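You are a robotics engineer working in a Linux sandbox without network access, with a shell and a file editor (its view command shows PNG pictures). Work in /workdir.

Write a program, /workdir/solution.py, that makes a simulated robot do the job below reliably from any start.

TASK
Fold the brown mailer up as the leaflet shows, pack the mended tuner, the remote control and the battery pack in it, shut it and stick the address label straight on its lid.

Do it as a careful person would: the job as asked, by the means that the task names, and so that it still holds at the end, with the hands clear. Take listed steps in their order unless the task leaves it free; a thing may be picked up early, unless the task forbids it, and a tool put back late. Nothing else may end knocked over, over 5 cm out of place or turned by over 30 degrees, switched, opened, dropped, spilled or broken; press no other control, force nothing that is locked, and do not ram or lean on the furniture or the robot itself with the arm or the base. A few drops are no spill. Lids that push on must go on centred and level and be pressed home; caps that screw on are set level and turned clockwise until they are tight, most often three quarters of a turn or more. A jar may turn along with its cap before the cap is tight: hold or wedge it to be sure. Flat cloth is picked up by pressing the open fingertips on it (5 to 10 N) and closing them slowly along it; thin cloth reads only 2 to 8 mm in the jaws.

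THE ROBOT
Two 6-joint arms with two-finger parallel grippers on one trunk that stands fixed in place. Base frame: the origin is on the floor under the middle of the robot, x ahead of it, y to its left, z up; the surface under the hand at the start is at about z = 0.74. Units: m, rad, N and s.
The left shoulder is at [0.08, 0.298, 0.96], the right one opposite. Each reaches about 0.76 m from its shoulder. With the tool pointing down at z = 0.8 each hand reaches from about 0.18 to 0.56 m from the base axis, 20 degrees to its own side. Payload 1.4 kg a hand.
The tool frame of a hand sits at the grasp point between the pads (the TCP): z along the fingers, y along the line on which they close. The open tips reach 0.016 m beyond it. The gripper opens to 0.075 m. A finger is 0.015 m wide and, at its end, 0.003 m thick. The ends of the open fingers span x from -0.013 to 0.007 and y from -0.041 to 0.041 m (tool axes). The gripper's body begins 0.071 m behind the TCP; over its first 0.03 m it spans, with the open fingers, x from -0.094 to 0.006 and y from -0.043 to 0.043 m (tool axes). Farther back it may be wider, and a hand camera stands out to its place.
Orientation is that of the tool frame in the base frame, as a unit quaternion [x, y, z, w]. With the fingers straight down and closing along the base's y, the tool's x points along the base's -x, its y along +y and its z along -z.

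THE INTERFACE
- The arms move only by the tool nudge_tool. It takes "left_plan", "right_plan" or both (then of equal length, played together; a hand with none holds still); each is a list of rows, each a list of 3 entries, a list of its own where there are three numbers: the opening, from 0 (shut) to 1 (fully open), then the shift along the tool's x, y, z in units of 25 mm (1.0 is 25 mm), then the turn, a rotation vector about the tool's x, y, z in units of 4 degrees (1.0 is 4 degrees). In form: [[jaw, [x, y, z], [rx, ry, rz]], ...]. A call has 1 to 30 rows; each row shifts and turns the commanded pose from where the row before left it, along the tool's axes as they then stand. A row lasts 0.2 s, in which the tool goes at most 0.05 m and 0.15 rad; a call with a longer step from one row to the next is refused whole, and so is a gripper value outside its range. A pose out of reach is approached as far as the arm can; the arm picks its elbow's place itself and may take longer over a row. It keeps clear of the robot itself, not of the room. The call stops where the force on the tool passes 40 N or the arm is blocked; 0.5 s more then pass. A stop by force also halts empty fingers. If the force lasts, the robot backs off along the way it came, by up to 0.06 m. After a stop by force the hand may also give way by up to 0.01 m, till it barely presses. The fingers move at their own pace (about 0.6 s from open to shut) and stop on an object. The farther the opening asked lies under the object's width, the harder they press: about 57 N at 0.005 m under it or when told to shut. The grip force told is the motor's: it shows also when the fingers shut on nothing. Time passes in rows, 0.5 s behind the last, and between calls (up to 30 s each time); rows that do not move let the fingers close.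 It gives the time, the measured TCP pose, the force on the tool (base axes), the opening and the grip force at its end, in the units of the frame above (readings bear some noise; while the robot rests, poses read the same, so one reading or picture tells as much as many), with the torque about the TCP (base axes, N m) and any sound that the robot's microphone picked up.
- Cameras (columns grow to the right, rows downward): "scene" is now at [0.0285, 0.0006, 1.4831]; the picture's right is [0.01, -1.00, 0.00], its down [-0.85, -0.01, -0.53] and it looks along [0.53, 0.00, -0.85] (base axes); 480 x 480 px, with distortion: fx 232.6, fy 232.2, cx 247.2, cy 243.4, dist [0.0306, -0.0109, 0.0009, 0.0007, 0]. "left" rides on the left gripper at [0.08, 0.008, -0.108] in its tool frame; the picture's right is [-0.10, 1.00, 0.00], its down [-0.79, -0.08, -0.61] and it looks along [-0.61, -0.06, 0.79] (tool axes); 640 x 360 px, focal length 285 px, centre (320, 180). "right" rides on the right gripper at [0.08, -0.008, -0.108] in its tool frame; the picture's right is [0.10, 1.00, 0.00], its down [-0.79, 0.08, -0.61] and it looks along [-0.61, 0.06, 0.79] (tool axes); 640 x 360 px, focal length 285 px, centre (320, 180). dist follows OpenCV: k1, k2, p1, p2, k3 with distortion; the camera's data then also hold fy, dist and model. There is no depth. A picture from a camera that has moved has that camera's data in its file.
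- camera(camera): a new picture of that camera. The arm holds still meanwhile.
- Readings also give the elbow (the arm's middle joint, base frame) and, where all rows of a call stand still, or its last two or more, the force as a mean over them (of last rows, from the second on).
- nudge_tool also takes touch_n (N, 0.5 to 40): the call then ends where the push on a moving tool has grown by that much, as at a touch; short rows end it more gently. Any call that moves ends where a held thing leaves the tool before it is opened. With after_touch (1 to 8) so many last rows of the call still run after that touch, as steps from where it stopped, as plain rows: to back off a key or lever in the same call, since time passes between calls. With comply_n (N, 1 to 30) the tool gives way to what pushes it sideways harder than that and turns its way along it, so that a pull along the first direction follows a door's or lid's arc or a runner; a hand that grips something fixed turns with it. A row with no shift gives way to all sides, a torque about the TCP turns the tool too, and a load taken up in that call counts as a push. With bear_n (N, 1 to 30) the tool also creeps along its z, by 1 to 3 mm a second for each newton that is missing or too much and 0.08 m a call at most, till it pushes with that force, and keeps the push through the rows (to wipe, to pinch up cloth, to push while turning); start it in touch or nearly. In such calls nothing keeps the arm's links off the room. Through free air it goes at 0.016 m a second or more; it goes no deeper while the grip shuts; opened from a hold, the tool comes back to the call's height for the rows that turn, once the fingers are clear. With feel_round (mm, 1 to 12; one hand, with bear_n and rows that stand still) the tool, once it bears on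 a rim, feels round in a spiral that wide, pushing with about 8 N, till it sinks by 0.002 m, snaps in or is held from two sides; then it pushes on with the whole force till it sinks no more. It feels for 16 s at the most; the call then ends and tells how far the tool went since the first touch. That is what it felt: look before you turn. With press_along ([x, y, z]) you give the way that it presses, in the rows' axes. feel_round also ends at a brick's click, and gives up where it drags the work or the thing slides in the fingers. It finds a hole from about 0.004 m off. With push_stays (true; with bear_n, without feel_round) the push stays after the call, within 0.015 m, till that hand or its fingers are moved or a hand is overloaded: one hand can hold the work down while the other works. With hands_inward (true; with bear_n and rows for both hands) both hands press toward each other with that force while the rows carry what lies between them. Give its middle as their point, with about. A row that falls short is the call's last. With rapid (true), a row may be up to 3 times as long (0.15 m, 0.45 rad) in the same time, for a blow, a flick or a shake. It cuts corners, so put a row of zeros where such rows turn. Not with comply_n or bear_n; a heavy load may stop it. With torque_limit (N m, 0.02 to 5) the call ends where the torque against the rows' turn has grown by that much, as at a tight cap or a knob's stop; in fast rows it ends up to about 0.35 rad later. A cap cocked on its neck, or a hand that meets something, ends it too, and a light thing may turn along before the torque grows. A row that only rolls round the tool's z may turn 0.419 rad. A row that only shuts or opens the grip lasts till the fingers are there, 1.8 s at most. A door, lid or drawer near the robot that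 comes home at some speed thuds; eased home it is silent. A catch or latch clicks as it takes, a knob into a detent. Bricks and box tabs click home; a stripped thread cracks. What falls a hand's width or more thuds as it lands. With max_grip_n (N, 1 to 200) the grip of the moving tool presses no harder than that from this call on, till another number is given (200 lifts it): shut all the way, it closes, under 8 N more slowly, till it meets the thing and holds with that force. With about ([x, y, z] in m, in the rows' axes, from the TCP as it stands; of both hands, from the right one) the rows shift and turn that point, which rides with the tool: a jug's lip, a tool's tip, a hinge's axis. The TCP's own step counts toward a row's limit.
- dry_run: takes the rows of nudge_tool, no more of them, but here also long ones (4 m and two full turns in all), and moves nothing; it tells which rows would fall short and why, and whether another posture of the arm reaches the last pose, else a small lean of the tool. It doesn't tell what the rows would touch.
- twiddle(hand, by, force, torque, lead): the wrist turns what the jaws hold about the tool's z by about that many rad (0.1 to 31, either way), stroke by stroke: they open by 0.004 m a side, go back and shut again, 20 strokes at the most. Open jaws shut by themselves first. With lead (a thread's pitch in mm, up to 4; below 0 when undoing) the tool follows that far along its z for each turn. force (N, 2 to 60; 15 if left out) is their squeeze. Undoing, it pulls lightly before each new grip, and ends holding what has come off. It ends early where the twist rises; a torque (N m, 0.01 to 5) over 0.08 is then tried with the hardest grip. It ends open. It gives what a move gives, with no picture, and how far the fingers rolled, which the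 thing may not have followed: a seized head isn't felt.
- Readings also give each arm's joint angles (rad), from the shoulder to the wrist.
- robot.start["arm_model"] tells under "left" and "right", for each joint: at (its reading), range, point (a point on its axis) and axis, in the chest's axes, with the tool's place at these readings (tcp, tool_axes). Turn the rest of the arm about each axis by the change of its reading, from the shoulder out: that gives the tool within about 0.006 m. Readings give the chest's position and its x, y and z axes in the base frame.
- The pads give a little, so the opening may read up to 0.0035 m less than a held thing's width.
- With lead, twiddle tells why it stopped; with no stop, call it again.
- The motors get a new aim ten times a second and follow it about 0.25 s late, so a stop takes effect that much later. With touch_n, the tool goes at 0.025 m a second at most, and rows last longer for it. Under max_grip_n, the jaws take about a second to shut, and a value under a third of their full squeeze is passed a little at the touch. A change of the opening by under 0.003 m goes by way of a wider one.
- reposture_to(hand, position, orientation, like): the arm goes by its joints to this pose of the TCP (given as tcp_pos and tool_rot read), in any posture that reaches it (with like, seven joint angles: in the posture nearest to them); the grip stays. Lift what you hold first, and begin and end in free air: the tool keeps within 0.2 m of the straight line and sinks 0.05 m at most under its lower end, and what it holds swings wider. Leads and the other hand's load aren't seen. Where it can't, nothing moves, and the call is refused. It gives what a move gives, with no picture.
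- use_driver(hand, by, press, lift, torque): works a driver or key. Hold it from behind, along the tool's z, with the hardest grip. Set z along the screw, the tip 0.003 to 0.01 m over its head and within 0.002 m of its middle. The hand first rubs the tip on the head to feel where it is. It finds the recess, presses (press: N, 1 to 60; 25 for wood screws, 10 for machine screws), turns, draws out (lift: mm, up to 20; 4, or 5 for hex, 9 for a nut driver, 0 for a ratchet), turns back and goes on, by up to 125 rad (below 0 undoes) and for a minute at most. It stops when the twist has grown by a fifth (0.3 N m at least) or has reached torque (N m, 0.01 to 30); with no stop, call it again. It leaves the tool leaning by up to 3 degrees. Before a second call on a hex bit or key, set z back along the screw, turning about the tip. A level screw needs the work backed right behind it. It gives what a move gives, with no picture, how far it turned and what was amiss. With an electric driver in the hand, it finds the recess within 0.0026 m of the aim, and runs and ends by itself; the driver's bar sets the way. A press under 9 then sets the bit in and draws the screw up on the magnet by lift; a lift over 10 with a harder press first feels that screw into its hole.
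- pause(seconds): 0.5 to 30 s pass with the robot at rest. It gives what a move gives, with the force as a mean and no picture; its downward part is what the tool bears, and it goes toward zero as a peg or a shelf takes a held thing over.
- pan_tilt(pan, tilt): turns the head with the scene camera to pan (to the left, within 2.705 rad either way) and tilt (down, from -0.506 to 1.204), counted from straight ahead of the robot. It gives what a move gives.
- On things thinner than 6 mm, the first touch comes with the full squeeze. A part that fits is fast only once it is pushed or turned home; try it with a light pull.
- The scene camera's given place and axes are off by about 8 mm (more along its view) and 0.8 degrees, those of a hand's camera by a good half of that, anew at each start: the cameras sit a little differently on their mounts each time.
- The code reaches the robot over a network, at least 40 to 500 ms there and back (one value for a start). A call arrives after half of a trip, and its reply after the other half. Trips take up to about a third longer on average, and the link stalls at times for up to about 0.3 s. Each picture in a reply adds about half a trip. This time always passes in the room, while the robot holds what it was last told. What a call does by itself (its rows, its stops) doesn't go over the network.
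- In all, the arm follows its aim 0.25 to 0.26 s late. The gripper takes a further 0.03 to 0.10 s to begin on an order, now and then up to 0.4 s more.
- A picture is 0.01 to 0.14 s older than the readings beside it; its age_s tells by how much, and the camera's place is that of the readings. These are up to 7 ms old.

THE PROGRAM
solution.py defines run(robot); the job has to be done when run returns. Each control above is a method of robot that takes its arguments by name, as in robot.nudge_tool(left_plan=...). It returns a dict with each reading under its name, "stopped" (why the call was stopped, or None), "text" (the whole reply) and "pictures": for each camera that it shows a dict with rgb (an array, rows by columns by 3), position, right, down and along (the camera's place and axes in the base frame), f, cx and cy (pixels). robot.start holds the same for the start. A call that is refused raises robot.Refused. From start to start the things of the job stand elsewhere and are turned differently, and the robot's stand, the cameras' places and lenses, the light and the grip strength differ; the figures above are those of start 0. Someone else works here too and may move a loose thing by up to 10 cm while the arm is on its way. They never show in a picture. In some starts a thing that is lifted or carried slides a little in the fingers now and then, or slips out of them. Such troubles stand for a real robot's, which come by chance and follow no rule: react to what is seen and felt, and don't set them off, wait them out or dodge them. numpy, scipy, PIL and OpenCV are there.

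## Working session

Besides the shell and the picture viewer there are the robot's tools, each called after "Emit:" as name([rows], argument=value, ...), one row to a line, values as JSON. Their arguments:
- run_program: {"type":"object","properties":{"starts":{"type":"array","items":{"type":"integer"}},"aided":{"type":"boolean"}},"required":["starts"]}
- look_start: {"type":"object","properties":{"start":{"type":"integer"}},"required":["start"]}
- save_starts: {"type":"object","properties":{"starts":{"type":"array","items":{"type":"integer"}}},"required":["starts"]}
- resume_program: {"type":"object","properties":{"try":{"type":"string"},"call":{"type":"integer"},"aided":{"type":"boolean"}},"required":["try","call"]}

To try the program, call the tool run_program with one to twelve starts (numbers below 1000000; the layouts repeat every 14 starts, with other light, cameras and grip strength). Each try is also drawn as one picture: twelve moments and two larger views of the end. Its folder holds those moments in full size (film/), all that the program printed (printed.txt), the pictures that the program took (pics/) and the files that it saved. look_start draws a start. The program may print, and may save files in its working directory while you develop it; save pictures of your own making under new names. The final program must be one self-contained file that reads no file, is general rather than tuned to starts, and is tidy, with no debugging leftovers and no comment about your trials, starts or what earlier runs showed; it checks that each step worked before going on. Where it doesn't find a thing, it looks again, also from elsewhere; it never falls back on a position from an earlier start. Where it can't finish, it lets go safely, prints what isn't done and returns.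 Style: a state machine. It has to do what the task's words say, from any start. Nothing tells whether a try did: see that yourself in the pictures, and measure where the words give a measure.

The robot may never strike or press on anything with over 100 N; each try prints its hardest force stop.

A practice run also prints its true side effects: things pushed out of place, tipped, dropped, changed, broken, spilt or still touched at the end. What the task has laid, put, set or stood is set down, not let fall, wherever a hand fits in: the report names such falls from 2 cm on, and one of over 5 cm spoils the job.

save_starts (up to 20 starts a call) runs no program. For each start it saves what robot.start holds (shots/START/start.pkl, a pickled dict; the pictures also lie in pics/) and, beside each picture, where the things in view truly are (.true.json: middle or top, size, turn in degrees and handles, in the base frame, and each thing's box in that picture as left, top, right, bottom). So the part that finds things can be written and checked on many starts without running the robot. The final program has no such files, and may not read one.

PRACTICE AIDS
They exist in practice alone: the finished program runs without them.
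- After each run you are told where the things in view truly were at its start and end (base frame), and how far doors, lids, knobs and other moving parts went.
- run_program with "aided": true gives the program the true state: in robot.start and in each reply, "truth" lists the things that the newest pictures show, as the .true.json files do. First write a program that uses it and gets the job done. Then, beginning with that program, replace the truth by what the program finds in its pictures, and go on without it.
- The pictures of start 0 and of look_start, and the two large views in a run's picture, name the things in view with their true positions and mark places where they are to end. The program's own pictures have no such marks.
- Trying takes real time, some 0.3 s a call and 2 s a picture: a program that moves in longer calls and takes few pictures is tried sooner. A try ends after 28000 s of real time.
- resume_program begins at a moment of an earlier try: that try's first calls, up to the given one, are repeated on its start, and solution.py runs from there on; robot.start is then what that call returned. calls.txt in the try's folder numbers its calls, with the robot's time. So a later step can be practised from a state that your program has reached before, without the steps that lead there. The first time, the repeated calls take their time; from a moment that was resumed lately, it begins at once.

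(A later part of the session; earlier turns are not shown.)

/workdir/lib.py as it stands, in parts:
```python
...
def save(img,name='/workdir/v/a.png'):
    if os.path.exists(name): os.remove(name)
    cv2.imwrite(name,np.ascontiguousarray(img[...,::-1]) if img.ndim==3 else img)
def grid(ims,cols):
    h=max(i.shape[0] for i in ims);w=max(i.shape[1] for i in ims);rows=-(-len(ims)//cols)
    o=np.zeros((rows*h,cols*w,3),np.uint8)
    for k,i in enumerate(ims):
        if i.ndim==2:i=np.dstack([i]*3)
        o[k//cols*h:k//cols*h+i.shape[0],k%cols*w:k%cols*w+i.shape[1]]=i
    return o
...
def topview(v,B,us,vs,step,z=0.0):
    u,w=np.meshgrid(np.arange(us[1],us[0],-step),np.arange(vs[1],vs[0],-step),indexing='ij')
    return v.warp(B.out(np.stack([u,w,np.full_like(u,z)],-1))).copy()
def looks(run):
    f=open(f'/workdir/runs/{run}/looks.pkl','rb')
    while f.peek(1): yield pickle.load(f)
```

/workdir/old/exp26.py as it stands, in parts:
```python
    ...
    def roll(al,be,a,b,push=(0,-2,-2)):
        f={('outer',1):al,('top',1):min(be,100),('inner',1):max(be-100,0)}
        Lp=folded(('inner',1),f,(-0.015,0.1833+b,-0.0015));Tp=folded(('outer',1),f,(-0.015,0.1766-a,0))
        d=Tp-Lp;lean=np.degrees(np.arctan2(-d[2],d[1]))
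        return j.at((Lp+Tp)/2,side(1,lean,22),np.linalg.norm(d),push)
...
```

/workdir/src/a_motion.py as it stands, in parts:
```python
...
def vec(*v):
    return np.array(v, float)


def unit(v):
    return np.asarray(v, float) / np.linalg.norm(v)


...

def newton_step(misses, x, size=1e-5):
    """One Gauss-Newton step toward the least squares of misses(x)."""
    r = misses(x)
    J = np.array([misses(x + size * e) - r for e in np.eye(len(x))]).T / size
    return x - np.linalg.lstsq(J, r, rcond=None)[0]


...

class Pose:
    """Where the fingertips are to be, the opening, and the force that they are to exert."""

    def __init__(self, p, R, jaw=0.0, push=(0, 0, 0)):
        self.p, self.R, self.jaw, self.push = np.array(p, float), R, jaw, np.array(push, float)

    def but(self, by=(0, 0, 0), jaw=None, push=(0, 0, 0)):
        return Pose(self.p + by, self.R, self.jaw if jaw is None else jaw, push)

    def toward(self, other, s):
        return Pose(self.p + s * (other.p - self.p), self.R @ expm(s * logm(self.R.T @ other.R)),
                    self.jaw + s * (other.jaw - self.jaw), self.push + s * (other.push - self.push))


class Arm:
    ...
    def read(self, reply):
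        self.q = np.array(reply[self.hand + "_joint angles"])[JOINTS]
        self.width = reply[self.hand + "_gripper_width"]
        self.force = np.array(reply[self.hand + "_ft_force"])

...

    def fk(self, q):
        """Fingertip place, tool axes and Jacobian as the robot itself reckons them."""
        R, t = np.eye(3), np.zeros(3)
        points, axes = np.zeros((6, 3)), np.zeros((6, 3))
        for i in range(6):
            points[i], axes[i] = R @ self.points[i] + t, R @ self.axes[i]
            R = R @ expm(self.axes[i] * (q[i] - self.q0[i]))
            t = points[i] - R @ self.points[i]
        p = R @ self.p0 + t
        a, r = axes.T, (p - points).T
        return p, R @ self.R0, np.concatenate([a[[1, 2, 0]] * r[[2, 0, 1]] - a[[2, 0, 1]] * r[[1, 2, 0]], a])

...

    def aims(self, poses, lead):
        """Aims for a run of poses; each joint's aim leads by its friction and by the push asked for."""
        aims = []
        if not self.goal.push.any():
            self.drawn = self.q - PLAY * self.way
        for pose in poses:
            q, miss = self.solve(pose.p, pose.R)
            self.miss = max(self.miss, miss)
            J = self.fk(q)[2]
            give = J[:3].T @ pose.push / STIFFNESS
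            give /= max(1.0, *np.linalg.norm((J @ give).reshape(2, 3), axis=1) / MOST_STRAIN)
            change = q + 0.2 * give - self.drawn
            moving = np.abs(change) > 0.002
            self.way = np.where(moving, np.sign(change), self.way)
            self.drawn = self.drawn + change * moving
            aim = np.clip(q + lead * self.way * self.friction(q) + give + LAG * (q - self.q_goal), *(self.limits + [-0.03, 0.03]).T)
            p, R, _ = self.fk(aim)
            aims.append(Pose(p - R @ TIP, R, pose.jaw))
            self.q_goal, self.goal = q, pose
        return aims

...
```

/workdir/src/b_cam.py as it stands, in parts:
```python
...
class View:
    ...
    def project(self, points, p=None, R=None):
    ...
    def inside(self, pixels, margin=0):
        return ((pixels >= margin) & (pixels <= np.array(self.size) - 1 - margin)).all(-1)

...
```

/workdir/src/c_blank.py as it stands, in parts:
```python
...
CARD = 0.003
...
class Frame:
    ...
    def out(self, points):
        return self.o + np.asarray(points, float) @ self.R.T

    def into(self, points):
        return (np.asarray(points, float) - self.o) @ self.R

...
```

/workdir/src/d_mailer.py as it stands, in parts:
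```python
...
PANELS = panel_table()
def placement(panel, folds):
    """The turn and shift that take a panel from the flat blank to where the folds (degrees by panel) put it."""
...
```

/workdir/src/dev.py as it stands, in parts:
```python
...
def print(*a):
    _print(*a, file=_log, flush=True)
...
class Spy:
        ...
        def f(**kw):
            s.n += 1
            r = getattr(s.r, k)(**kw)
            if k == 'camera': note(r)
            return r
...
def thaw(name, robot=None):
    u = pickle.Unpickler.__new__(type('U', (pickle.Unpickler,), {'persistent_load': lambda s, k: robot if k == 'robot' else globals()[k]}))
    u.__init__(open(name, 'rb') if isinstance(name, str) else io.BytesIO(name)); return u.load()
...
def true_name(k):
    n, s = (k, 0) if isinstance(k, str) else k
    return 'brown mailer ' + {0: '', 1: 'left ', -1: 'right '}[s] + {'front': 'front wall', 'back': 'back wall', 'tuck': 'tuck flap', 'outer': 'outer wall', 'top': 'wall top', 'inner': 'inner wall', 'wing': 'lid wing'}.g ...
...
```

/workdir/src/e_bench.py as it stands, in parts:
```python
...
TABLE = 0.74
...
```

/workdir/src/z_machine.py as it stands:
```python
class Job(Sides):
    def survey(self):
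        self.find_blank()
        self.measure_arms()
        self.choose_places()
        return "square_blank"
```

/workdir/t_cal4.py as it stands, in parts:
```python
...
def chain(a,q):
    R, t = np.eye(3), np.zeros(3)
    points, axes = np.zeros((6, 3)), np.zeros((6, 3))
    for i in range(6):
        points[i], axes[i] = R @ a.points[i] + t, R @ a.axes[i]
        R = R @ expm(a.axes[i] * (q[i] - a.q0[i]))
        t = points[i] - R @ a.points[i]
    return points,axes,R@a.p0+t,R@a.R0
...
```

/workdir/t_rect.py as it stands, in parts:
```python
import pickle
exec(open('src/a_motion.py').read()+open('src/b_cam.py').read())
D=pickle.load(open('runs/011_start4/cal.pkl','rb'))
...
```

Emit:
run_program(starts=[14,15,17,21,22,27], aided=true)

```text
start 14: the program ran to its end; ended at 15 s after 10 calls; force stops 0; side effects: none; picture: runs/090_start14/film.png
truly, at the start (base frame, m): brown mailer middle [0.385, 0.107, 0.741], turned -63.0 degrees; mended tuner middle [0.776, 0.331, 0.749], turned -32.0 degrees; brown mailer inside top [0.389, 0.109, 0.743], turned -63.0 degrees; remote control middle [0.377, 0.381, 0.748], turned -113.0 degrees; battery pack middle [0.595, 0.392, 0.748], turned 91.0 degrees; address label middle [0.394, -0.341, 0.815], turned -92.0 degrees; brown mailer left wall top middle [0.304, 0.268, 0.741], turned to 0.0 degrees (shut 90.0, open 0.0); brown mailer left inner wall middle [0.287, 0.303, 0.741], turned to 0.0 degrees (shut 90.0, open 0.0); brown mailer left outer wall middle [0.322, 0.232, 0.741], turned to 0.0 degrees (shut 90.0, open 0.0); brown mailer front wall middle [0.296, 0.062, 0.741], turned to 0.0 degrees (shut 90.0, open 0.0); brown mailer left front ear middle [0.239, 0.177, 0.741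], turned to -0.0 degrees (shut 90.0, open 0.0); brown mailer right front ear middle [0.355, -0.053, 0.741], turned to -0.0 degrees (shut 90.0, open 0.0); brown mailer left back ear middle [0.416, 0.267, 0.741], turned to 0.0 degrees (shut 90.0, open 0.0); brown mailer right outer wall middle [0.449, -0.018, 0.741], turned to -0.0 degrees (shut 90.0, open 0.0); brown mailer right wall top middle [0.466, -0.053, 0.741], turned to 0.0 degrees (shut 90.0, open 0.0); brown mailer back wall middle [0.475, 0.153, 0.741], turned to -0.0 degrees (shut 90.0, open 0.0)
truly, at the end (base frame, m): brown mailer middle [0.385, 0.107, 0.741], turned -63.0 degrees; mended tuner middle [0.776, 0.331, 0.749], turned -32.0 degrees; brown mailer inside top [0.389, 0.109, 0.743], turned -63.0 degrees; remote control middle [0.377, 0.381, 0.748], turned -113.0 degrees; battery pack middle [0.595, 0.392, 0.748], turned 91.0 degrees; address label middle [0.394, -0.341, 0.815], turned -92.0 degrees; label feeder middle [0.427, -0.342, 0.777], turned -92.0 degrees; brown mailer left lid wing middle [0.51, 0.304, 0.741], turned to 0.0 degrees (shut 90.0, open 0.0); brown mailer left back ear middle [0.416, 0.267, 0.741], turned to 0.0 degrees (shut 90.0, open 0.0); brown mailer lid middle [0.563, 0.197, 0.741], turned to -0.0 degrees (shut 90.0, open 0.0); brown mailer back wall middle [0.475, 0.153, 0.741], turned to -0.0 degrees (shut 90.0, open 0.0); brown mailer left outer wall middle [0.322, 0.232, 0.741], turned to 0.0 degrees (shut 90.0, open 0.0); brown mailer left wall top middle [0.304, 0.268, 0.741], turned to 0.0 degrees (shut 90.0, open 0.0); brown mailer left inner wall middle [0.287, 0.303, 0.741], turned to 0.0 degrees (shut 90.0, open 0.0); brown mailer tuck flap middle [0.648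, 0.24, 0.741], turned to -0.0 degrees (shut 90.0, open 0.0); brown mailer left front ear middle [0.239, 0.177, 0.741], turned to -0.0 degrees (shut 90.0, open 0.0)
truly, parts that move: brown mailer left wall top turns from 90 (shut) to 0 (open) degrees: 0 at the start, 0 to 0 on the way, 0 at the end; brown mailer left inner wall turns from 90 (shut) to 0 (open) degrees: 0 at the start, 0 to 0 on the way, 0 at the end; brown mailer left outer wall turns from 90 (shut) to 0 (open) degrees: 0 at the start, 0 to 0 on the way, 0 at the end; brown mailer front wall turns from 90 (shut) to 0 (open) degrees: 0 at the start, 0 to 0 on the way, 0 at the end; brown mailer left front ear turns from 90 (shut) to 0 (open) degrees: -0 at the start, -0 to -0 on the way, -0 at the end; brown mailer right front ear turns from 90 (shut) to 0 (open) degrees: -0 at the start, -0 to -0 on the way, -0 at the end; brown mailer left back ear turns from 90 (shut) to 0 (open) degrees: 0 at the start, 0 to 0 on the way, 0 at the end; brown mailer right outer wall turns from 90 (shut) to 0 (open) degrees: -0 at the start, -0 to -0 on the way, -0 at the end

start 15: the program ran to its end; ended at 13 s after 10 calls; force stops 0; side effects: none; picture: runs/090_start15/film.png
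truly, at the start (base frame, m): brown mailer middle [0.36, 0.023, 0.741], turned -110.0 degrees; mended tuner middle [0.29, 0.265, 0.749], turned -13.0 degrees; brown mailer inside top [0.364, 0.022, 0.743], turned -110.0 degrees; remote control middle [0.442, 0.327, 0.748], turned -100.0 degrees; battery pack middle [0.659, 0.235, 0.748], turned 19.0 degrees; address label middle [0.321, -0.304, 0.815], turned -121.0 degrees; brown mailer right outer wall middle [0.312, -0.108, 0.741], turned to 0.0 degrees (shut 90.0, open 0.0); brown mailer right wall top middle [0.298, -0.145, 0.741], turned to 0.0 degrees (shut 90.0, open 0.0); brown mailer right back ear middle [0.408, -0.132, 0.741], turned to 0.0 degrees (shut 90.0, open 0.0); brown mailer right inner wall middle [0.284, -0.182, 0.741], turned to 0.0 degrees (shut 90.0, open 0.0); brown mailer right front ear middle [0.222, -0.063, 0.741], turned to -0.0 degrees (shut 90.0, open 0.0); brown mailer left front ear middle [0.313, 0.178, 0.741], turned to -0.0 degrees (shut 90.0, open 0.0); brown mailer back wall middle [0.455, -0.012, 0.741], turned to -0.0 degrees (shut 90.0, open 0.0); brown mailer front wall middle [0.267, 0.058, 0.741], turned to 0.0 degrees (shut 90.0, open 0.0); brown mailer left outer wall middle [0.409, 0.154, 0.741], turned to -0.0 degrees (shut 90.0, open 0.0); brown mailer left wall top middle [0.423, 0.192, 0.741], turned to 0.0 degrees (shut 90.0, open 0.0)
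truly, at the end (base frame, m): brown mailer middle [0.36, 0.023, 0.741], turned -110.0 degrees; mended tuner middle [0.29, 0.265, 0.749], turned -13.0 degrees; brown mailer inside top [0.364, 0.022, 0.743], turned -110.0 degrees; remote control middle [0.442, 0.327, 0.748], turned -100.0 degrees; battery pack middle [0.659, 0.235, 0.748], turned 19.0 degrees; address label middle [0.321, -0.304, 0.815], turned -121.0 degrees; label feeder middle [0.35, -0.321, 0.777], turned -121.0 degrees; brown mailer left inner wall middle [0.437, 0.228, 0.741], turned to 0.0 degrees (shut 90.0, open 0.0); brown mailer left wall top middle [0.423, 0.192, 0.741], turned to 0.0 degrees (shut 90.0, open 0.0); brown mailer right inner wall middle [0.284, -0.182, 0.741], turned to 0.0 degrees (shut 90.0, open 0.0); brown mailer left outer wall middle [0.409, 0.154, 0.741], turned to -0.0 degrees (shut 90.0, open 0.0); brown mailer right wall top middle [0.298, -0.145, 0.741], turned to 0.0 degrees (shut 90.0, open 0.0); brown mailer left back ear middle [0.498, 0.109, 0.741], turned to 0.0 degrees (shut 90.0, open 0.0); brown mailer left front ear middle [0.313, 0.178, 0.741], turned to -0.0 degrees (shut 90.0, open 0.0); brown mailer right outer wall middle [0.312, -0.108, 0.741], turned to 0.0 degrees (shut 90.0, open 0.0); brown mailer right back ear middle [0.408, -0.132, 0.741], turned to 0.0 degrees (shut 90.0, open 0.0)
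truly, parts that move: brown mailer right outer wall turns from 90 (shut) to 0 (open) degrees: 0 at the start, 0 to 0 on the way, 0 at the end; brown mailer right wall top turns from 90 (shut) to 0 (open) degrees: 0 at the start, 0 to 0 on the way, 0 at the end; brown mailer right back ear turns from 90 (shut) to 0 (open) degrees: 0 at the start, 0 to 0 on the way, 0 at the end; brown mailer right inner wall turns from 90 (shut) to 0 (open) degrees: 0 at the start, 0 to 0 on the way, 0 at the end; brown mailer right front ear turns from 90 (shut) to 0 (open) degrees: -0 at the start, -0 to -0 on the way, -0 at the end; brown mailer left front ear turns from 90 (shut) to 0 (open) degrees: -0 at the start, -0 to -0 on the way, -0 at the end; brown mailer back wall turns from 90 (shut) to 0 (open) degrees: -0 at the start, -0 to -0 on the way, -0 at the end; brown mailer front wall turns from 90 (shut) to 0 (open) degrees: 0 at the start, 0 to 0 on the way, 0 at the end

start 17: the program ran to its end; ended at 13 s after 10 calls; force stops 0; side effects: none; picture: runs/090_start17/film.png
truly, at the start (base frame, m): brown mailer middle [0.349, -0.102, 0.742], turned -105.0 degrees; mended tuner middle [0.548, 0.152, 0.749], turned 28.0 degrees; brown mailer inside top [0.353, -0.103, 0.743], turned -105.0 degrees; remote control middle [0.367, 0.258, 0.748], turned -90.0 degrees; battery pack middle [0.278, 0.143, 0.748], turned 127.0 degrees; address label middle [0.328, -0.455, 0.815], turned -108.0 degrees; brown mailer left front ear middle [0.286, 0.048, 0.742], turned to 0.0 degrees (shut 90.0, open 0.0); brown mailer right front ear middle [0.221, -0.201, 0.742], turned to -0.0 degrees (shut 90.0, open 0.0); brown mailer right outer wall middle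 [0.314, -0.237, 0.742], turned to -0.0 degrees (shut 90.0, open 0.0); brown mailer right wall top middle [0.304, -0.276, 0.742], turned to 0.0 degrees (shut 90.0, open 0.0); brown mailer left outer wall middle [0.385, 0.033, 0.742], turned to 0.0 degrees (shut 90.0, open 0.0); brown mailer left wall top middle [0.395, 0.072, 0.742], turned to -0.0 degrees (shut 90.0, open 0.0); brown mailer front wall middle [0.252, -0.077, 0.742], turned to -0.0 degrees (shut 90.0, open 0.0); brown mailer left inner wall middle [0.405, 0.11, 0.742], turned to -0.0 degrees (shut 90.0, open 0.0); brown mailer right inner wall middle [0.294, -0.314, 0.742], turned to 0.0 degrees (shut 90.0, open 0.0); brown mailer right back ear middle [0.412, -0.252, 0.742], turned to -0.0 degrees (shut 90.0, open 0.0)
truly, at the end (base frame, m): brown mailer middle [0.349, -0.102, 0.742], turned -105.0 degrees; mended tuner middle [0.548, 0.152, 0.749], turned 28.0 degrees; brown mailer inside top [0.353, -0.103, 0.743], turned -105.0 degrees; remote control middle [0.367, 0.258, 0.748], turned -90.0 degrees; battery pack middle [0.278, 0.143, 0.748], turned 127.0 degrees; address label middle [0.328, -0.455, 0.815], turned -108.0 degrees; label feeder middle [0.36, -0.465, 0.777], turned -108.0 degrees; brown mailer right inner wall middle [0.294, -0.314, 0.742], turned to 0.0 degrees (shut 90.0, open 0.0); folded grey t-shirt middle [0.409, 0.461, 0.769], turned -89.0 degrees; folded grey t-shirt middle [0.426, 0.466, 0.749], turned -91.0 degrees; brown mailer right wall top middle [0.304, -0.276, 0.742], turned to 0.0 degrees (shut 90.0, open 0.0); brown mailer left inner wall middle [0.405, 0.11, 0.742], turned to -0.0 degrees (shut 90.0, open 0.0); brown mailer right outer wall middle [0.314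, -0.237, 0.742], turned to -0.0 degrees (shut 90.0, open 0.0); brown mailer left wall top middle [0.395, 0.072, 0.742], turned to -0.0 degrees (shut 90.0, open 0.0); brown mailer right back ear middle [0.412, -0.252, 0.742], turned to -0.0 degrees (shut 90.0, open 0.0); brown mailer right front ear middle [0.221, -0.201, 0.742], turned to -0.0 degrees (shut 90.0, open 0.0)
truly, parts that move: brown mailer left front ear turns from 90 (shut) to 0 (open) degrees: 0 at the start, 0 to 0 on the way, 0 at the end; brown mailer right front ear turns from 90 (shut) to 0 (open) degrees: -0 at the start, -0 to -0 on the way, -0 at the end; brown mailer right outer wall turns from 90 (shut) to 0 (open) degrees: -0 at the start, -0 to -0 on the way, -0 at the end; brown mailer right wall top turns from 90 (shut) to 0 (open) degrees: 0 at the start, 0 to 0 on the way, 0 at the end; brown mailer left outer wall turns from 90 (shut) to 0 (open) degrees: 0 at the start, 0 to 0 on the way, 0 at the end; brown mailer left wall top turns from 90 (shut) to 0 (open) degrees: -0 at the start, -0 to -0 on the way, -0 at the end; brown mailer front wall turns from 90 (shut) to 0 (open) degrees: -0 at the start, -0 to -0 on the way, -0 at the end; brown mailer left inner wall turns from 90 (shut) to 0 (open) degrees: -0 at the start, -0 to -0 on the way, -0 at the end

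start 21: the program ran to its end; ended at 15 s after 10 calls; force stops 0; side effects: none; picture: runs/090_start21/film.png
truly, at the start (base frame, m): brown mailer middle [0.339, -0.079, 0.741], turned -87.0 degrees; mended tuner middle [0.462, 0.175, 0.749], turned 24.0 degrees; brown mailer inside top [0.343, -0.079, 0.743], turned -87.0 degrees; remote control middle [0.224, 0.223, 0.748], turned -91.0 degrees; battery pack middle [0.563, 0.225, 0.748], turned -43.0 degrees; address label middle [0.284, -0.462, 0.815], turned -100.0 degrees; brown mailer right outer wall middle [0.345, -0.219, 0.741], turned to -0.0 degrees (shut 90.0, open 0.0); brown mailer right front ear middle [0.245, -0.212, 0.741], turned to -0.0 degrees (shut 90.0, open 0.0); brown mailer front wall middle [0.238, -0.084, 0.741], turned to 0.0 degrees (shut 90.0, open 0.0); folded grey t-shirt middle [0.358, 0.461, 0.769], turned -89.0 degrees; brown mailer right wall top middle [0.347, -0.259, 0.741], turned to 0.0 degrees (shut 90.0, open 0.0); folded grey t-shirt middle [0.375, 0.466, 0.749], turned -91.0 degrees; brown mailer right back ear middle [0.444, -0.203, 0.741], turned to 0.0 degrees (shut 90.0, open 0.0); brown mailer right inner wall middle [0.349, -0.298, 0.741], turned to 0.0 degrees (shut 90.0, open 0.0); brown mailer back wall middle [0.439, -0.074, 0.741], turned to 0.0 degrees (shut 90.0, open 0.0); brown mailer left front ear middle [0.234, 0.045, 0.741], turned to -0.0 degrees (shut 90.0, open 0.0)
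truly, at the end (base frame, m): brown mailer middle [0.339, -0.079, 0.741], turned -87.0 degrees; mended tuner middle [0.462, 0.175, 0.749], turned 24.0 degrees; brown mailer inside top [0.343, -0.079, 0.743], turned -87.0 degrees; remote control middle [0.224, 0.223, 0.748], turned -91.0 degrees; battery pack middle [0.563, 0.225, 0.748], turned -43.0 degrees; address label middle [0.284, -0.462, 0.815], turned -100.0 degrees; label feeder middle [0.317, -0.468, 0.777], turned -100.0 degrees; folded grey t-shirt middle [0.358, 0.461, 0.769], turned -89.0 degrees; folded grey t-shirt middle [0.375, 0.466, 0.749], turned -91.0 degrees; brown mailer left inner wall middle [0.329, 0.14, 0.741], turned to 0.0 degrees (shut 90.0, open 0.0); brown mailer right inner wall middle [0.349, -0.298, 0.741], turned to 0.0 degrees (shut 90.0, open 0.0); brown mailer left wall top middle [0.33, 0.101, 0.741], turned to 0.0 degrees (shut 90.0, open 0.0); brown mailer left back ear middle [0.432, 0.054, 0.741], turned to 0.0 degrees (shut 90.0, open 0.0); brown mailer right wall top middle [0.347, -0.259, 0.741], turned to 0.0 degrees (shut 90.0, open 0.0); brown mailer left lid wing middle [0.533, 0.049, 0.741], turned to 0.0 degrees (shut 90.0, open 0.0); brown mailer right front ear middle [0.245, -0.212, 0.741], turned to -0.0 degrees (shut 90.0, open 0.0)
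truly, parts that move: brown mailer right outer wall turns from 90 (shut) to 0 (open) degrees: -0 at the start, -0 to -0 on the way, -0 at the end; brown mailer right front ear turns from 90 (shut) to 0 (open) degrees: -0 at the start, -0 to -0 on the way, -0 at the end; brown mailer front wall turns from 90 (shut) to 0 (open) degrees: 0 at the start, 0 to 0 on the way, 0 at the end; brown mailer right wall top turns from 90 (shut) to 0 (open) degrees: 0 at the start, 0 to 0 on the way, 0 at the end; brown mailer right back ear turns from 90 (shut) to 0 (open) degrees: 0 at the start, 0 to 0 on the way, 0 at the end; brown mailer right inner wall turns from 90 (shut) to 0 (open) degrees: 0 at the start, 0 to 0 on the way, 0 at the end; brown mailer back wall turns from 90 (shut) to 0 (open) degrees: 0 at the start, 0 to 0 on the way, 0 at the end; brown mailer left front ear turns from 90 (shut) to 0 (open) degrees: -0 at the start, -0 to -0 on the way, -0 at the end

start 22: the program ran to its end; ended at 15 s after 10 calls; force stops 0; side effects: none; picture: runs/090_start22/film.png
truly, at the start (base frame, m): brown mailer middle [0.266, -0.03, 0.741], turned -121.0 degrees; mended tuner middle [0.439, 0.241, 0.749], turned -176.0 degrees; brown mailer inside top [0.269, -0.032, 0.743], turned -121.0 degrees; remote control middle [0.244, 0.238, 0.748], turned -72.0 degrees; battery pack middle [0.496, 0.154, 0.748], turned 26.0 degrees; address label middle [0.265, -0.473, 0.815], turned -90.0 degrees; brown mailer right back ear middle [0.285, -0.192, 0.741], turned to 0.0 degrees (shut 90.0, open 0.0); brown mailer back wall middle [0.352, -0.082, 0.741], turned to -0.0 degrees (shut 90.0, open 0.0); brown mailer right outer wall middle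 [0.194, -0.15, 0.741], turned to -0.0 degrees (shut 90.0, open 0.0); brown mailer right lid wing middle [0.376, -0.235, 0.741], turned to 0.0 degrees (shut 90.0, open 0.0); brown mailer lid middle [0.437, -0.132, 0.741], turned to -0.0 degrees (shut 90.0, open 0.0); brown mailer left front ear middle [0.247, 0.131, 0.741], turned to -0.0 degrees (shut 90.0, open 0.0); brown mailer left wall top middle [0.358, 0.124, 0.741], turned to 0.0 degrees (shut 90.0, open 0.0); brown mailer left outer wall middle [0.337, 0.09, 0.741], turned to -0.0 degrees (shut 90.0, open 0.0); brown mailer right inner wall middle [0.153, -0.218, 0.741], turned to 0.0 degrees (shut 90.0, open 0.0); brown mailer left inner wall middle [0.378, 0.158, 0.741], turned to 0.0 degrees (shut 90.0, open 0.0)
truly, at the end (base frame, m): brown mailer middle [0.266, -0.03, 0.741], turned -121.0 degrees; mended tuner middle [0.439, 0.241, 0.749], turned -176.0 degrees; brown mailer inside top [0.269, -0.032, 0.743], turned -121.0 degrees; remote control middle [0.244, 0.238, 0.748], turned -72.0 degrees; battery pack middle [0.496, 0.154, 0.748], turned 26.0 degrees; address label middle [0.265, -0.473, 0.815], turned -90.0 degrees; label feeder middle [0.298, -0.473, 0.777], turned -90.0 degrees; brown mailer left inner wall middle [0.378, 0.158, 0.741], turned to 0.0 degrees (shut 90.0, open 0.0); folded grey t-shirt middle [0.359, 0.461, 0.769], turned -89.0 degrees; folded grey t-shirt middle [0.376, 0.466, 0.749], turned -91.0 degrees; brown mailer left wall top middle [0.358, 0.124, 0.741], turned to 0.0 degrees (shut 90.0, open 0.0); brown mailer left outer wall middle [0.337, 0.09, 0.741], turned to -0.0 degrees (shut 90.0, open 0.0); brown mailer right inner wall middle [0.153, -0.218, 0.741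], turned to 0.0 degrees (shut 90.0, open 0.0); brown mailer left back ear middle [0.417, 0.03, 0.741], turned to 0.0 degrees (shut 90.0, open 0.0); brown mailer left front ear middle [0.247, 0.131, 0.741], turned to -0.0 degrees (shut 90.0, open 0.0); brown mailer right lid wing middle [0.376, -0.235, 0.741], turned to 0.0 degrees (shut 90.0, open 0.0)
truly, parts that move: brown mailer right back ear turns from 90 (shut) to 0 (open) degrees: 0 at the start, 0 to 0 on the way, 0 at the end; brown mailer back wall turns from 90 (shut) to 0 (open) degrees: -0 at the start, -0 to -0 on the way, -0 at the end; brown mailer right outer wall turns from 90 (shut) to 0 (open) degrees: -0 at the start, -0 to -0 on the way, -0 at the end; brown mailer right lid wing turns from 90 (shut) to 0 (open) degrees: 0 at the start, 0 to 0 on the way, 0 at the end; brown mailer lid turns from 90 (shut) to 0 (open) degrees: -0 at the start, -0 to -0 on the way, -0 at the end; brown mailer left front ear turns from 90 (shut) to 0 (open) degrees: -0 at the start, -0 to -0 on the way, -0 at the end; brown mailer left wall top turns from 90 (shut) to 0 (open) degrees: 0 at the start, 0 to 0 on the way, 0 at the end; brown mailer left outer wall turns from 90 (shut) to 0 (open) degrees: -0 at the start, -0 to -0 on the way, -0 at the end

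start 27: the program ran to its end; ended at 13 s after 10 calls; force stops 0; side effects: none; picture: runs/090_start27/film.png
truly, at the start (base frame, m): brown mailer middle [0.338, 0.011, 0.741], turned -94.0 degrees; mended tuner middle [0.51, 0.327, 0.749], turned 35.0 degrees; brown mailer inside top [0.342, 0.011, 0.743], turned -94.0 degrees; remote control middle [0.3, 0.352, 0.748], turned -86.0 degrees; battery pack middle [0.236, 0.275, 0.748], turned -97.0 degrees; address label middle [0.253, -0.364, 0.815], turned -113.0 degrees; brown mailer left inner wall middle [0.354, 0.229, 0.742], turned to 0.0 degrees (shut 90.0, open 0.0); brown mailer left wall top middle [0.351, 0.19, 0.742], turned to 0.0 degrees (shut 90.0, open 0.0); brown mailer front wall middle [0.238, 0.018, 0.741], turned to 0.0 degrees (shut 90.0, open 0.0); brown mailer left outer wall middle [0.348, 0.151, 0.741], turned to 0.0 degrees (shut 90.0, open 0.0); brown mailer right front ear middle [0.23, -0.11, 0.741], turned to 0.0 degrees (shut 90.0, open 0.0); brown mailer left front ear middle [0.249, 0.147, 0.741], turned to 0.0 degrees (shut 90.0, open 0.0); brown mailer right outer wall middle [0.328, -0.129, 0.741], turned to 0.0 degrees (shut 90.0, open 0.0); brown mailer left back ear middle [0.446, 0.132, 0.741], turned to 0.0 degrees (shut 90.0, open 0.0); brown mailer right wall top middle [0.325, -0.168, 0.742], turned to 0.0 degrees (shut 90.0, open 0.0); brown mailer back wall middle [0.439, 0.004, 0.741], turned to -0.0 degrees (shut 90.0, open 0.0)
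truly, at the end (base frame, m): brown mailer middle [0.338, 0.011, 0.741], turned -94.0 degrees; mended tuner middle [0.51, 0.327, 0.749], turned 35.0 degrees; brown mailer inside top [0.342, 0.011, 0.743], turned -94.0 degrees; remote control middle [0.3, 0.352, 0.748], turned -86.0 degrees; battery pack middle [0.236, 0.275, 0.748], turned -97.0 degrees; address label middle [0.253, -0.364, 0.815], turned -113.0 degrees; label feeder middle [0.283, -0.377, 0.777], turned -113.0 degrees; brown mailer left inner wall middle [0.354, 0.229, 0.742], turned to 0.0 degrees (shut 90.0, open 0.0); brown mailer left wall top middle [0.351, 0.19, 0.742], turned to 0.0 degrees (shut 90.0, open 0.0); brown mailer left back ear middle [0.446, 0.132, 0.741], turned to 0.0 degrees (shut 90.0, open 0.0); brown mailer left outer wall middle [0.348, 0.151, 0.741], turned to 0.0 degrees (shut 90.0, open 0.0); brown mailer left lid wing middle [0.546, 0.116, 0.741], turned to 0.0 degrees (shut 90.0, open 0.0); brown mailer right inner wall middle [0.322, -0.208, 0.742], turned to 0.0 degrees (shut 90.0, open 0.0); brown mailer right wall top middle [0.325, -0.168, 0.742], turned to 0.0 degrees (shut 90.0, open 0.0); folded grey t-shirt middle [0.408, 0.561, 0.769], turned -89.0 degrees; brown mailer left front ear middle [0.249, 0.147, 0.741], turned to 0.0 degrees (shut 90.0, open 0.0)
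truly, parts that move: brown mailer left inner wall turns from 90 (shut) to 0 (open) degrees: 0 at the start, 0 to 0 on the way, 0 at the end; brown mailer left wall top turns from 90 (shut) to 0 (open) degrees: 0 at the start, 0 to 0 on the way, 0 at the end; brown mailer front wall turns from 90 (shut) to 0 (open) degrees: 0 at the start, 0 to 0 on the way, 0 at the end; brown mailer left outer wall turns from 90 (shut) to 0 (open) degrees: 0 at the start, 0 to 0 on the way, 0 at the end; brown mailer right front ear turns from 90 (shut) to 0 (open) degrees: 0 at the start, 0 to 0 on the way, 0 at the end; brown mailer left front ear turns from 90 (shut) to 0 (open) degrees: 0 at the start, 0 to 0 on the way, 0 at the end; brown mailer right outer wall turns from 90 (shut) to 0 (open) degrees: 0 at the start, 0 to 0 on the way, 0 at the end; brown mailer left back ear turns from 90 (shut) to 0 (open) degrees: 0 at the start, 0 to 0 on the way, 0 at the end
```

```bash
cd /workdir; cat > /tmp/t.py <<'E'
import sys; sys.path.insert(0,'/workdir')
from lib import *
ims=[];h=[]
for n in (14,15,17,21,22,27):
    j,o,tr=thaw(f'/workdir/runs/090_start{n}/survey.pkl')
    ims.append(topview(o['scene'],Frame([0,0,TABLE],0),(0.08,0.92),(-0.7,0.7),0.002))
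    if n in (15,22,27): h+=[cv2.resize(v.rgb[::-1,::-1],None,fx=0.75,fy=0.75,interpolation=cv2.INTER_AREA) for v in (o['hands'][0],o['hands'][2],o['hands'][3])]
save(grid(ims,2));save(grid(h,3),'/workdir/v/b.png')
E
python3 /tmp/t.py
```

```text
(no output)
```

View /workdir/v/a.png

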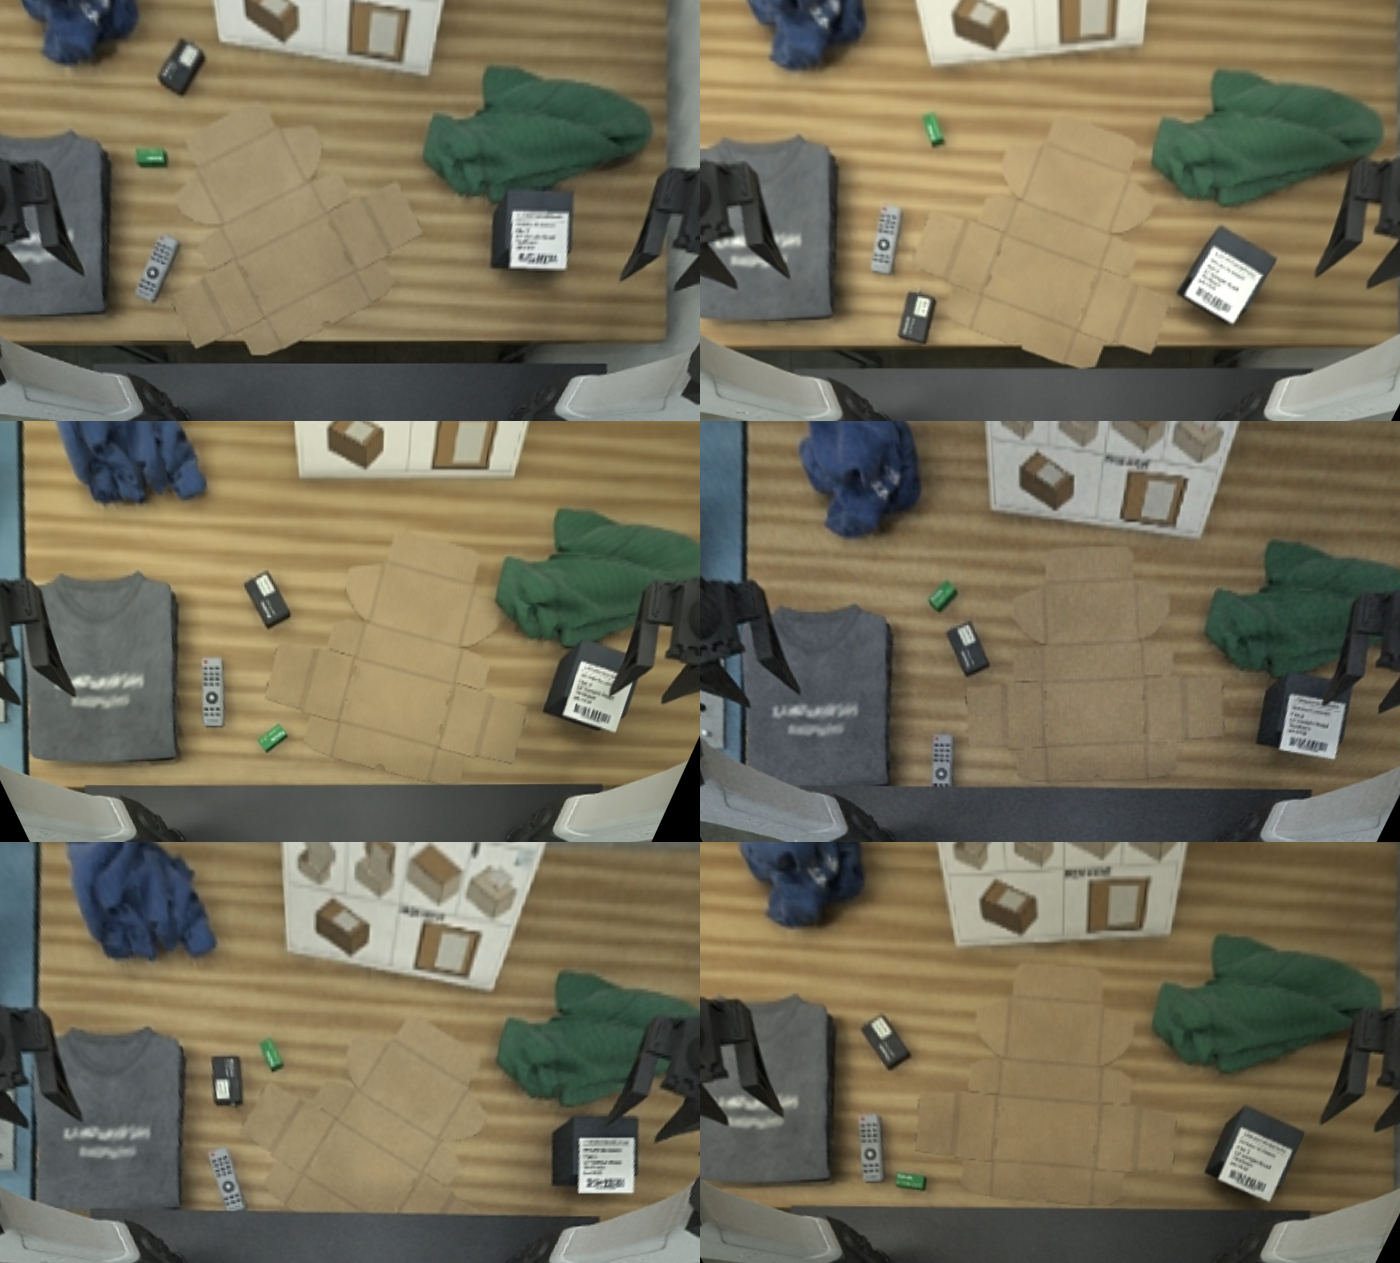

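View /workdir/v/b.png

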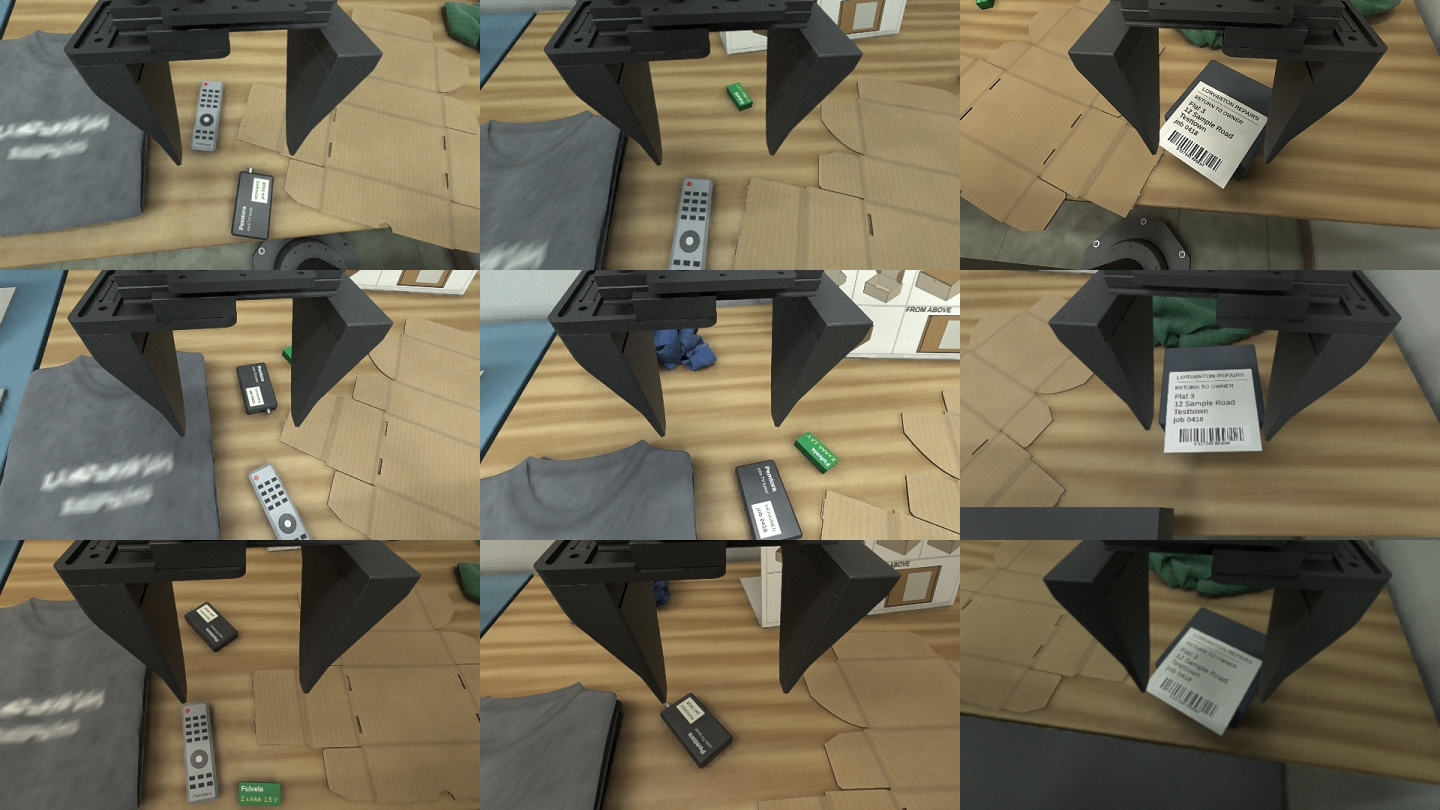

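```bash
cd /workdir; python3 - <<'E'
s=open('src/a_motion.py').read()
s=s.replace('''    def fk(self, q):
        """Fingertip place, tool axes and Jacobian as the robot itself reckons them."""
        R, t''','''    def chain(self, q):
        """Fingertip place and tool axes, and a point and the direction of each joint's axis."""
        R, t''')
s=s.replace('''        p = R @ self.p0 + t
        a, r = axes.T, (p - points).T
        return p, R @ self.R0, np.conc''','''        return R @ self.p0 + t, R @ self.R0, points, axes

    def fk(self, q):
        """Fingertip place, tool axes and Jacobian as the robot itself reckons them."""
        p, R, points, axes = self.chain(q)
        a, r = axes.T, (p - points).T
        return p, R, np.conc''')
s=s.replace('''    def aims(self, poses, lead):''','''    def parts(self):
        """The arm as it stands, as convex clouds of points."""
        p, R, points, axes = self.chain(self.q + self.offset)
        wrist = p + R @ WRIST
        shoulder, elbow, forearm = [point + axes[3] * (axes[3] @ (wrist - point)) for point in points[1:4]]
        hand = [[(x, s * (self.width / 2 + thick), -d) for x, d in profile for thick in (0, 0.003 + 0.28 * d)] for s in (1, -1) for profile in FINGER]
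        hand += [corners((-0.096, -0.05, -0.125), (0.008, 0.05, -0.075)), rod(WRIST, vec(-0.044, 0, -0.13), 0.036),
                 rod(vec(-0.02, 0, -0.138), CAMERA, 0.014), rod(CAMERA, CAMERA + [0.01, 0, -0.015], 0.028)]
        parts = [p + np.array(part) @ R.T for part in hand]
        parts += [rod(wrist, wrist + self.side * 0.07 * axes[4], 0.042), rod(wrist, forearm, 0.048), rod(forearm, elbow, 0.05), rod(elbow, shoulder, 0.06)]
        return [part + self.shift for part in parts]

    def aims(self, poses, lead):''')
s=s.replace('''

class Pose:''','''WRIST, CAMERA = vec(-0.044, 0, -0.185), vec(0.08, 0, -0.124)  # from the fingertips, in the tool's axes
FINGER = (((0.007, 0), (-0.007, 0), (-0.04, 0.037), (-0.06, 0.051), (-0.06, 0.085), (0.007, 0.085)),  # x and depth behind the tip
          ((-0.06, 0.051), (-0.094, 0.062), (-0.094, 0.085), (-0.06, 0.085)))


class Pose:''',1)
s=s.replace('''def newton_step(''','''def corners(low, high):
    return np.stack(np.meshgrid(*zip(low, high)), -1).reshape(-1, len(low))


def rod(a, b, radius):
    """Points that span a rod with round ends."""
    ball = radius * np.array([unit(np.subtract(way, 1)) for way in np.ndindex(3, 3, 3) if way != (1, 1, 1)])
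    return np.vstack([a + ball, b + ball])


def newton_step(''')
open('src/a_motion.py','w').write(s)
E
sed -n '/^MOST_STRAIN/,/^class Pose/p' src/a_motion.py
cat > src/d_track.py <<'E'


# ---------------------------------------------------------------- following the mailer by its edges

SLAB = corners((0.0, -0.4, 0.88), (0.152, 0.4, 0.892))  # the beam that carries the arms


def edge_table(spacing=0.006):
    """Points along each panel's outline, with the outline's direction; a hinge counts for the panel that turns on it."""
    table = {}
    for name, (_, _, _, outline) in PANELS.items():
        hinges = [(hinge, axis) for parent, hinge, axis, _ in PANELS.values() if parent == name]
        pieces = []
        for a, b in zip(outline, np.roll(outline, -1, 0)):
            n = int(np.linalg.norm(b - a) / spacing)
            if n > 1 and not any(np.linalg.norm(np.cross((a + b) / 2 - hinge, axis)) < 1e-4 for hinge, axis in hinges):
                pieces += [(a + (b - a) * (i + 0.5) / n, unit(b - a)) for i in range(n)]
        table[name] = np.array(pieces).reshape(-1, 2, 3)
    return table


EDGES = edge_table()


def visible_edges(folds, eye):
    """Those edge points and directions of the folded mailer that it does not itself hide from an eye, in its own axes."""
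    placed = {name: placement(name, folds) for name in PANELS}
    edges = np.concatenate([EDGES[name] @ R.T + [t, np.zeros(3)] for name, (R, t) in placed.items()])
    rays = eye - edges[:, 0]
    rays /= np.linalg.norm(rays, axis=1, keepdims=True)
    hidden = np.zeros(len(edges), bool)
    for name, (R, t) in placed.items():
        starts, ways, outline = (edges[:, 0] - t) @ R, rays @ R, PANELS[name][3]
        distance = (CARD / 2 - starts[:, 2]) / (ways[:, 2] + 1e-9)
        inward = (np.roll(outline, -1, 0) - outline)[:, [1, 0, 2]] * [-1, 1, 0]
        sides = (starts + distance[:, None] * ways) @ inward.T - (outline * inward).sum(1)
        hidden |= (distance > 0.002) & ((sides > 0).all(1) | (sides < 0).all(1))
    return edges[~hidden, 0], edges[~hidden, 1]


def silhouette(view, parts, margin):
    """Where convex parts lie in a picture."""
    mask = np.zeros(view.rgb.shape[:2], np.uint8)
    for part in parts:
        ahead = part[(part - view.p) @ view.R[:, 2] > 0.02]
        if len(ahead) > 2:
            cv2.fillConvexPoly(mask, cv2.convexHull(view.project(ahead).round().astype(np.int32)), 1)
    return cv2.dilate(mask, cv2.getStructuringElement(cv2.MORPH_ELLIPSE, (2 * margin + 1,) * 2)) > 0
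E
cat > tv.py <<'E'
from lib import *
import lib
def load(b):
    j,views,loose,tr=thaw(b)
    parts=[SLAB]+j.left.parts()+j.right.parts()
    for v in views:
        v.rgb=cv2.imdecode(v.rgb,1); v.robot=silhouette(v,parts,7 if isinstance(v,HandView) else 3)
    return j,views,loose,tr
def truth(j,tr):
    t=tr['brown mailer'];f=dict(j.folds)
    for k in f:
        if true_name(k) in tr: f[k]=tr[true_name(k)]['now']
    return Frame([*t['centre'][:2],TABLE],t['yaw']+90),f
def draw(v,B,f,col=(0,255,0),im=None):
    if im is None:
        im=np.clip(v.rgb*1.25,0,255).astype(np.uint8);im[v.robot&~ndimage.binary_erosion(v.robot)]=(255,0,255)
    p,_=visible_edges(f,B.into(v.p));uv=v.project(B.out(p));uv=uv[v.inside(uv,1)].round().astype(int)
    im[uv[:,1],uv[:,0]]=col
    if isinstance(v,HandView): im[uv[:,1]+1,uv[:,0]]=col;im[uv[:,1],uv[:,0]+1]=col
    return im
def row(views,ims,B):
    c=views[2].project(B.out((0.04,0,0.05))).astype(int)
    return np.hstack([ims[0][::-1,::-1],ims[1][::-1,::-1],cv2.resize(ims[2][c[1]-60:c[1]+60,c[0]-90:c[0]+90],None,fx=3,fy=3,interpolation=cv2.INTER_CUBIC)])
E
cat > /tmp/t.py <<'E'
import sys; sys.path.insert(0,'/workdir')
from tv import *
rows=[];L=list(looks('083_start9'));print([(i,n,t) for i,(n,t,b) in enumerate(L)])
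for i in (3,6,8,12):
    j,views,loose,tr=load(L[i][2]);B,f=truth(j,tr)
    rows.append(row(views,[draw(v,B,f) for v in views],B))
save(np.vstack(rows))
E
python3 /tmp/t.py
```

```text
MOST_STRAIN = vec(0.098, 0.28)  # m, rad; a hand that trails its aim by much more counts as blocked
WRIST, CAMERA = vec(-0.044, 0, -0.185), vec(0.08, 0, -0.124)  # from the fingertips, in the tool's axes
FINGER = (((0.007, 0), (-0.007, 0), (-0.04, 0.037), (-0.06, 0.051), (-0.06, 0.085), (0.007, 0.085)),  # x and depth behind the tip
          ((-0.06, 0.051), (-0.094, 0.062), (-0.094, 0.085), (-0.06, 0.085)))


class Pose:
[(0, 34, 'drag+13'), (1, 42, 'drag+20'), (2, 46, 'bend_wing+5'), (3, 63, 'take_wing+3'), (4, 79, 'set_back_wall+11'), (5, 86, 'set_back_wall+19'), (6, 96, 'raise_front_wall+15'), (7, 107, 'raise_front_wall+27'), (8, 114, 'fold_ear+8'), (9, 120, 'fold_ear+13'), (10, 124, 'fold_ear+8'), (11, 130, 'fold_ear+13'), (12, 134, 'hold_right_ears+6'), (13, 143, 'square_back_wall+8'), (14, 148, 'square_back_wall+14'), (15, 152, 'square_back_wall+14'), (16, 156, 'square_back_wall+14'), (17, 163, 'square_back_wall+23'), (18, 168, 'fold_ear+8'), (19, 176, 'fold_ear+13'), (20, 180, 'fold_ear+8'), (21, 186, 'fold_ear+13'), (22, 190, 'fold_ear+8'), (23, 196, 'fold_ear+13'), (24, 200, 'raise_side+9'), (25, 206, 'raise_side+14'), (26, 212, 'roll_side+16'), (27, 216, 'roll_side+19'), (28, 223, 'latch_side+3'), (29, 235, 'change_sides+3'), (30, 245, 'change_sides+12'), (31, 249, 'fold_ear+8'), (32, 255, 'fold_ear+13'), (33, 259, 'fold_ear+8'), (34, 265, 'fold_ear+13'), (35, 269, 'raise_side+9'), (36, 275, 'raise_side+14'), (37, 281, 'roll_side+16'), (38, 285, 'roll_side+19'), (39, 293, 'latch_side+3'), (40, 304, 'leave_walls+3')]
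```

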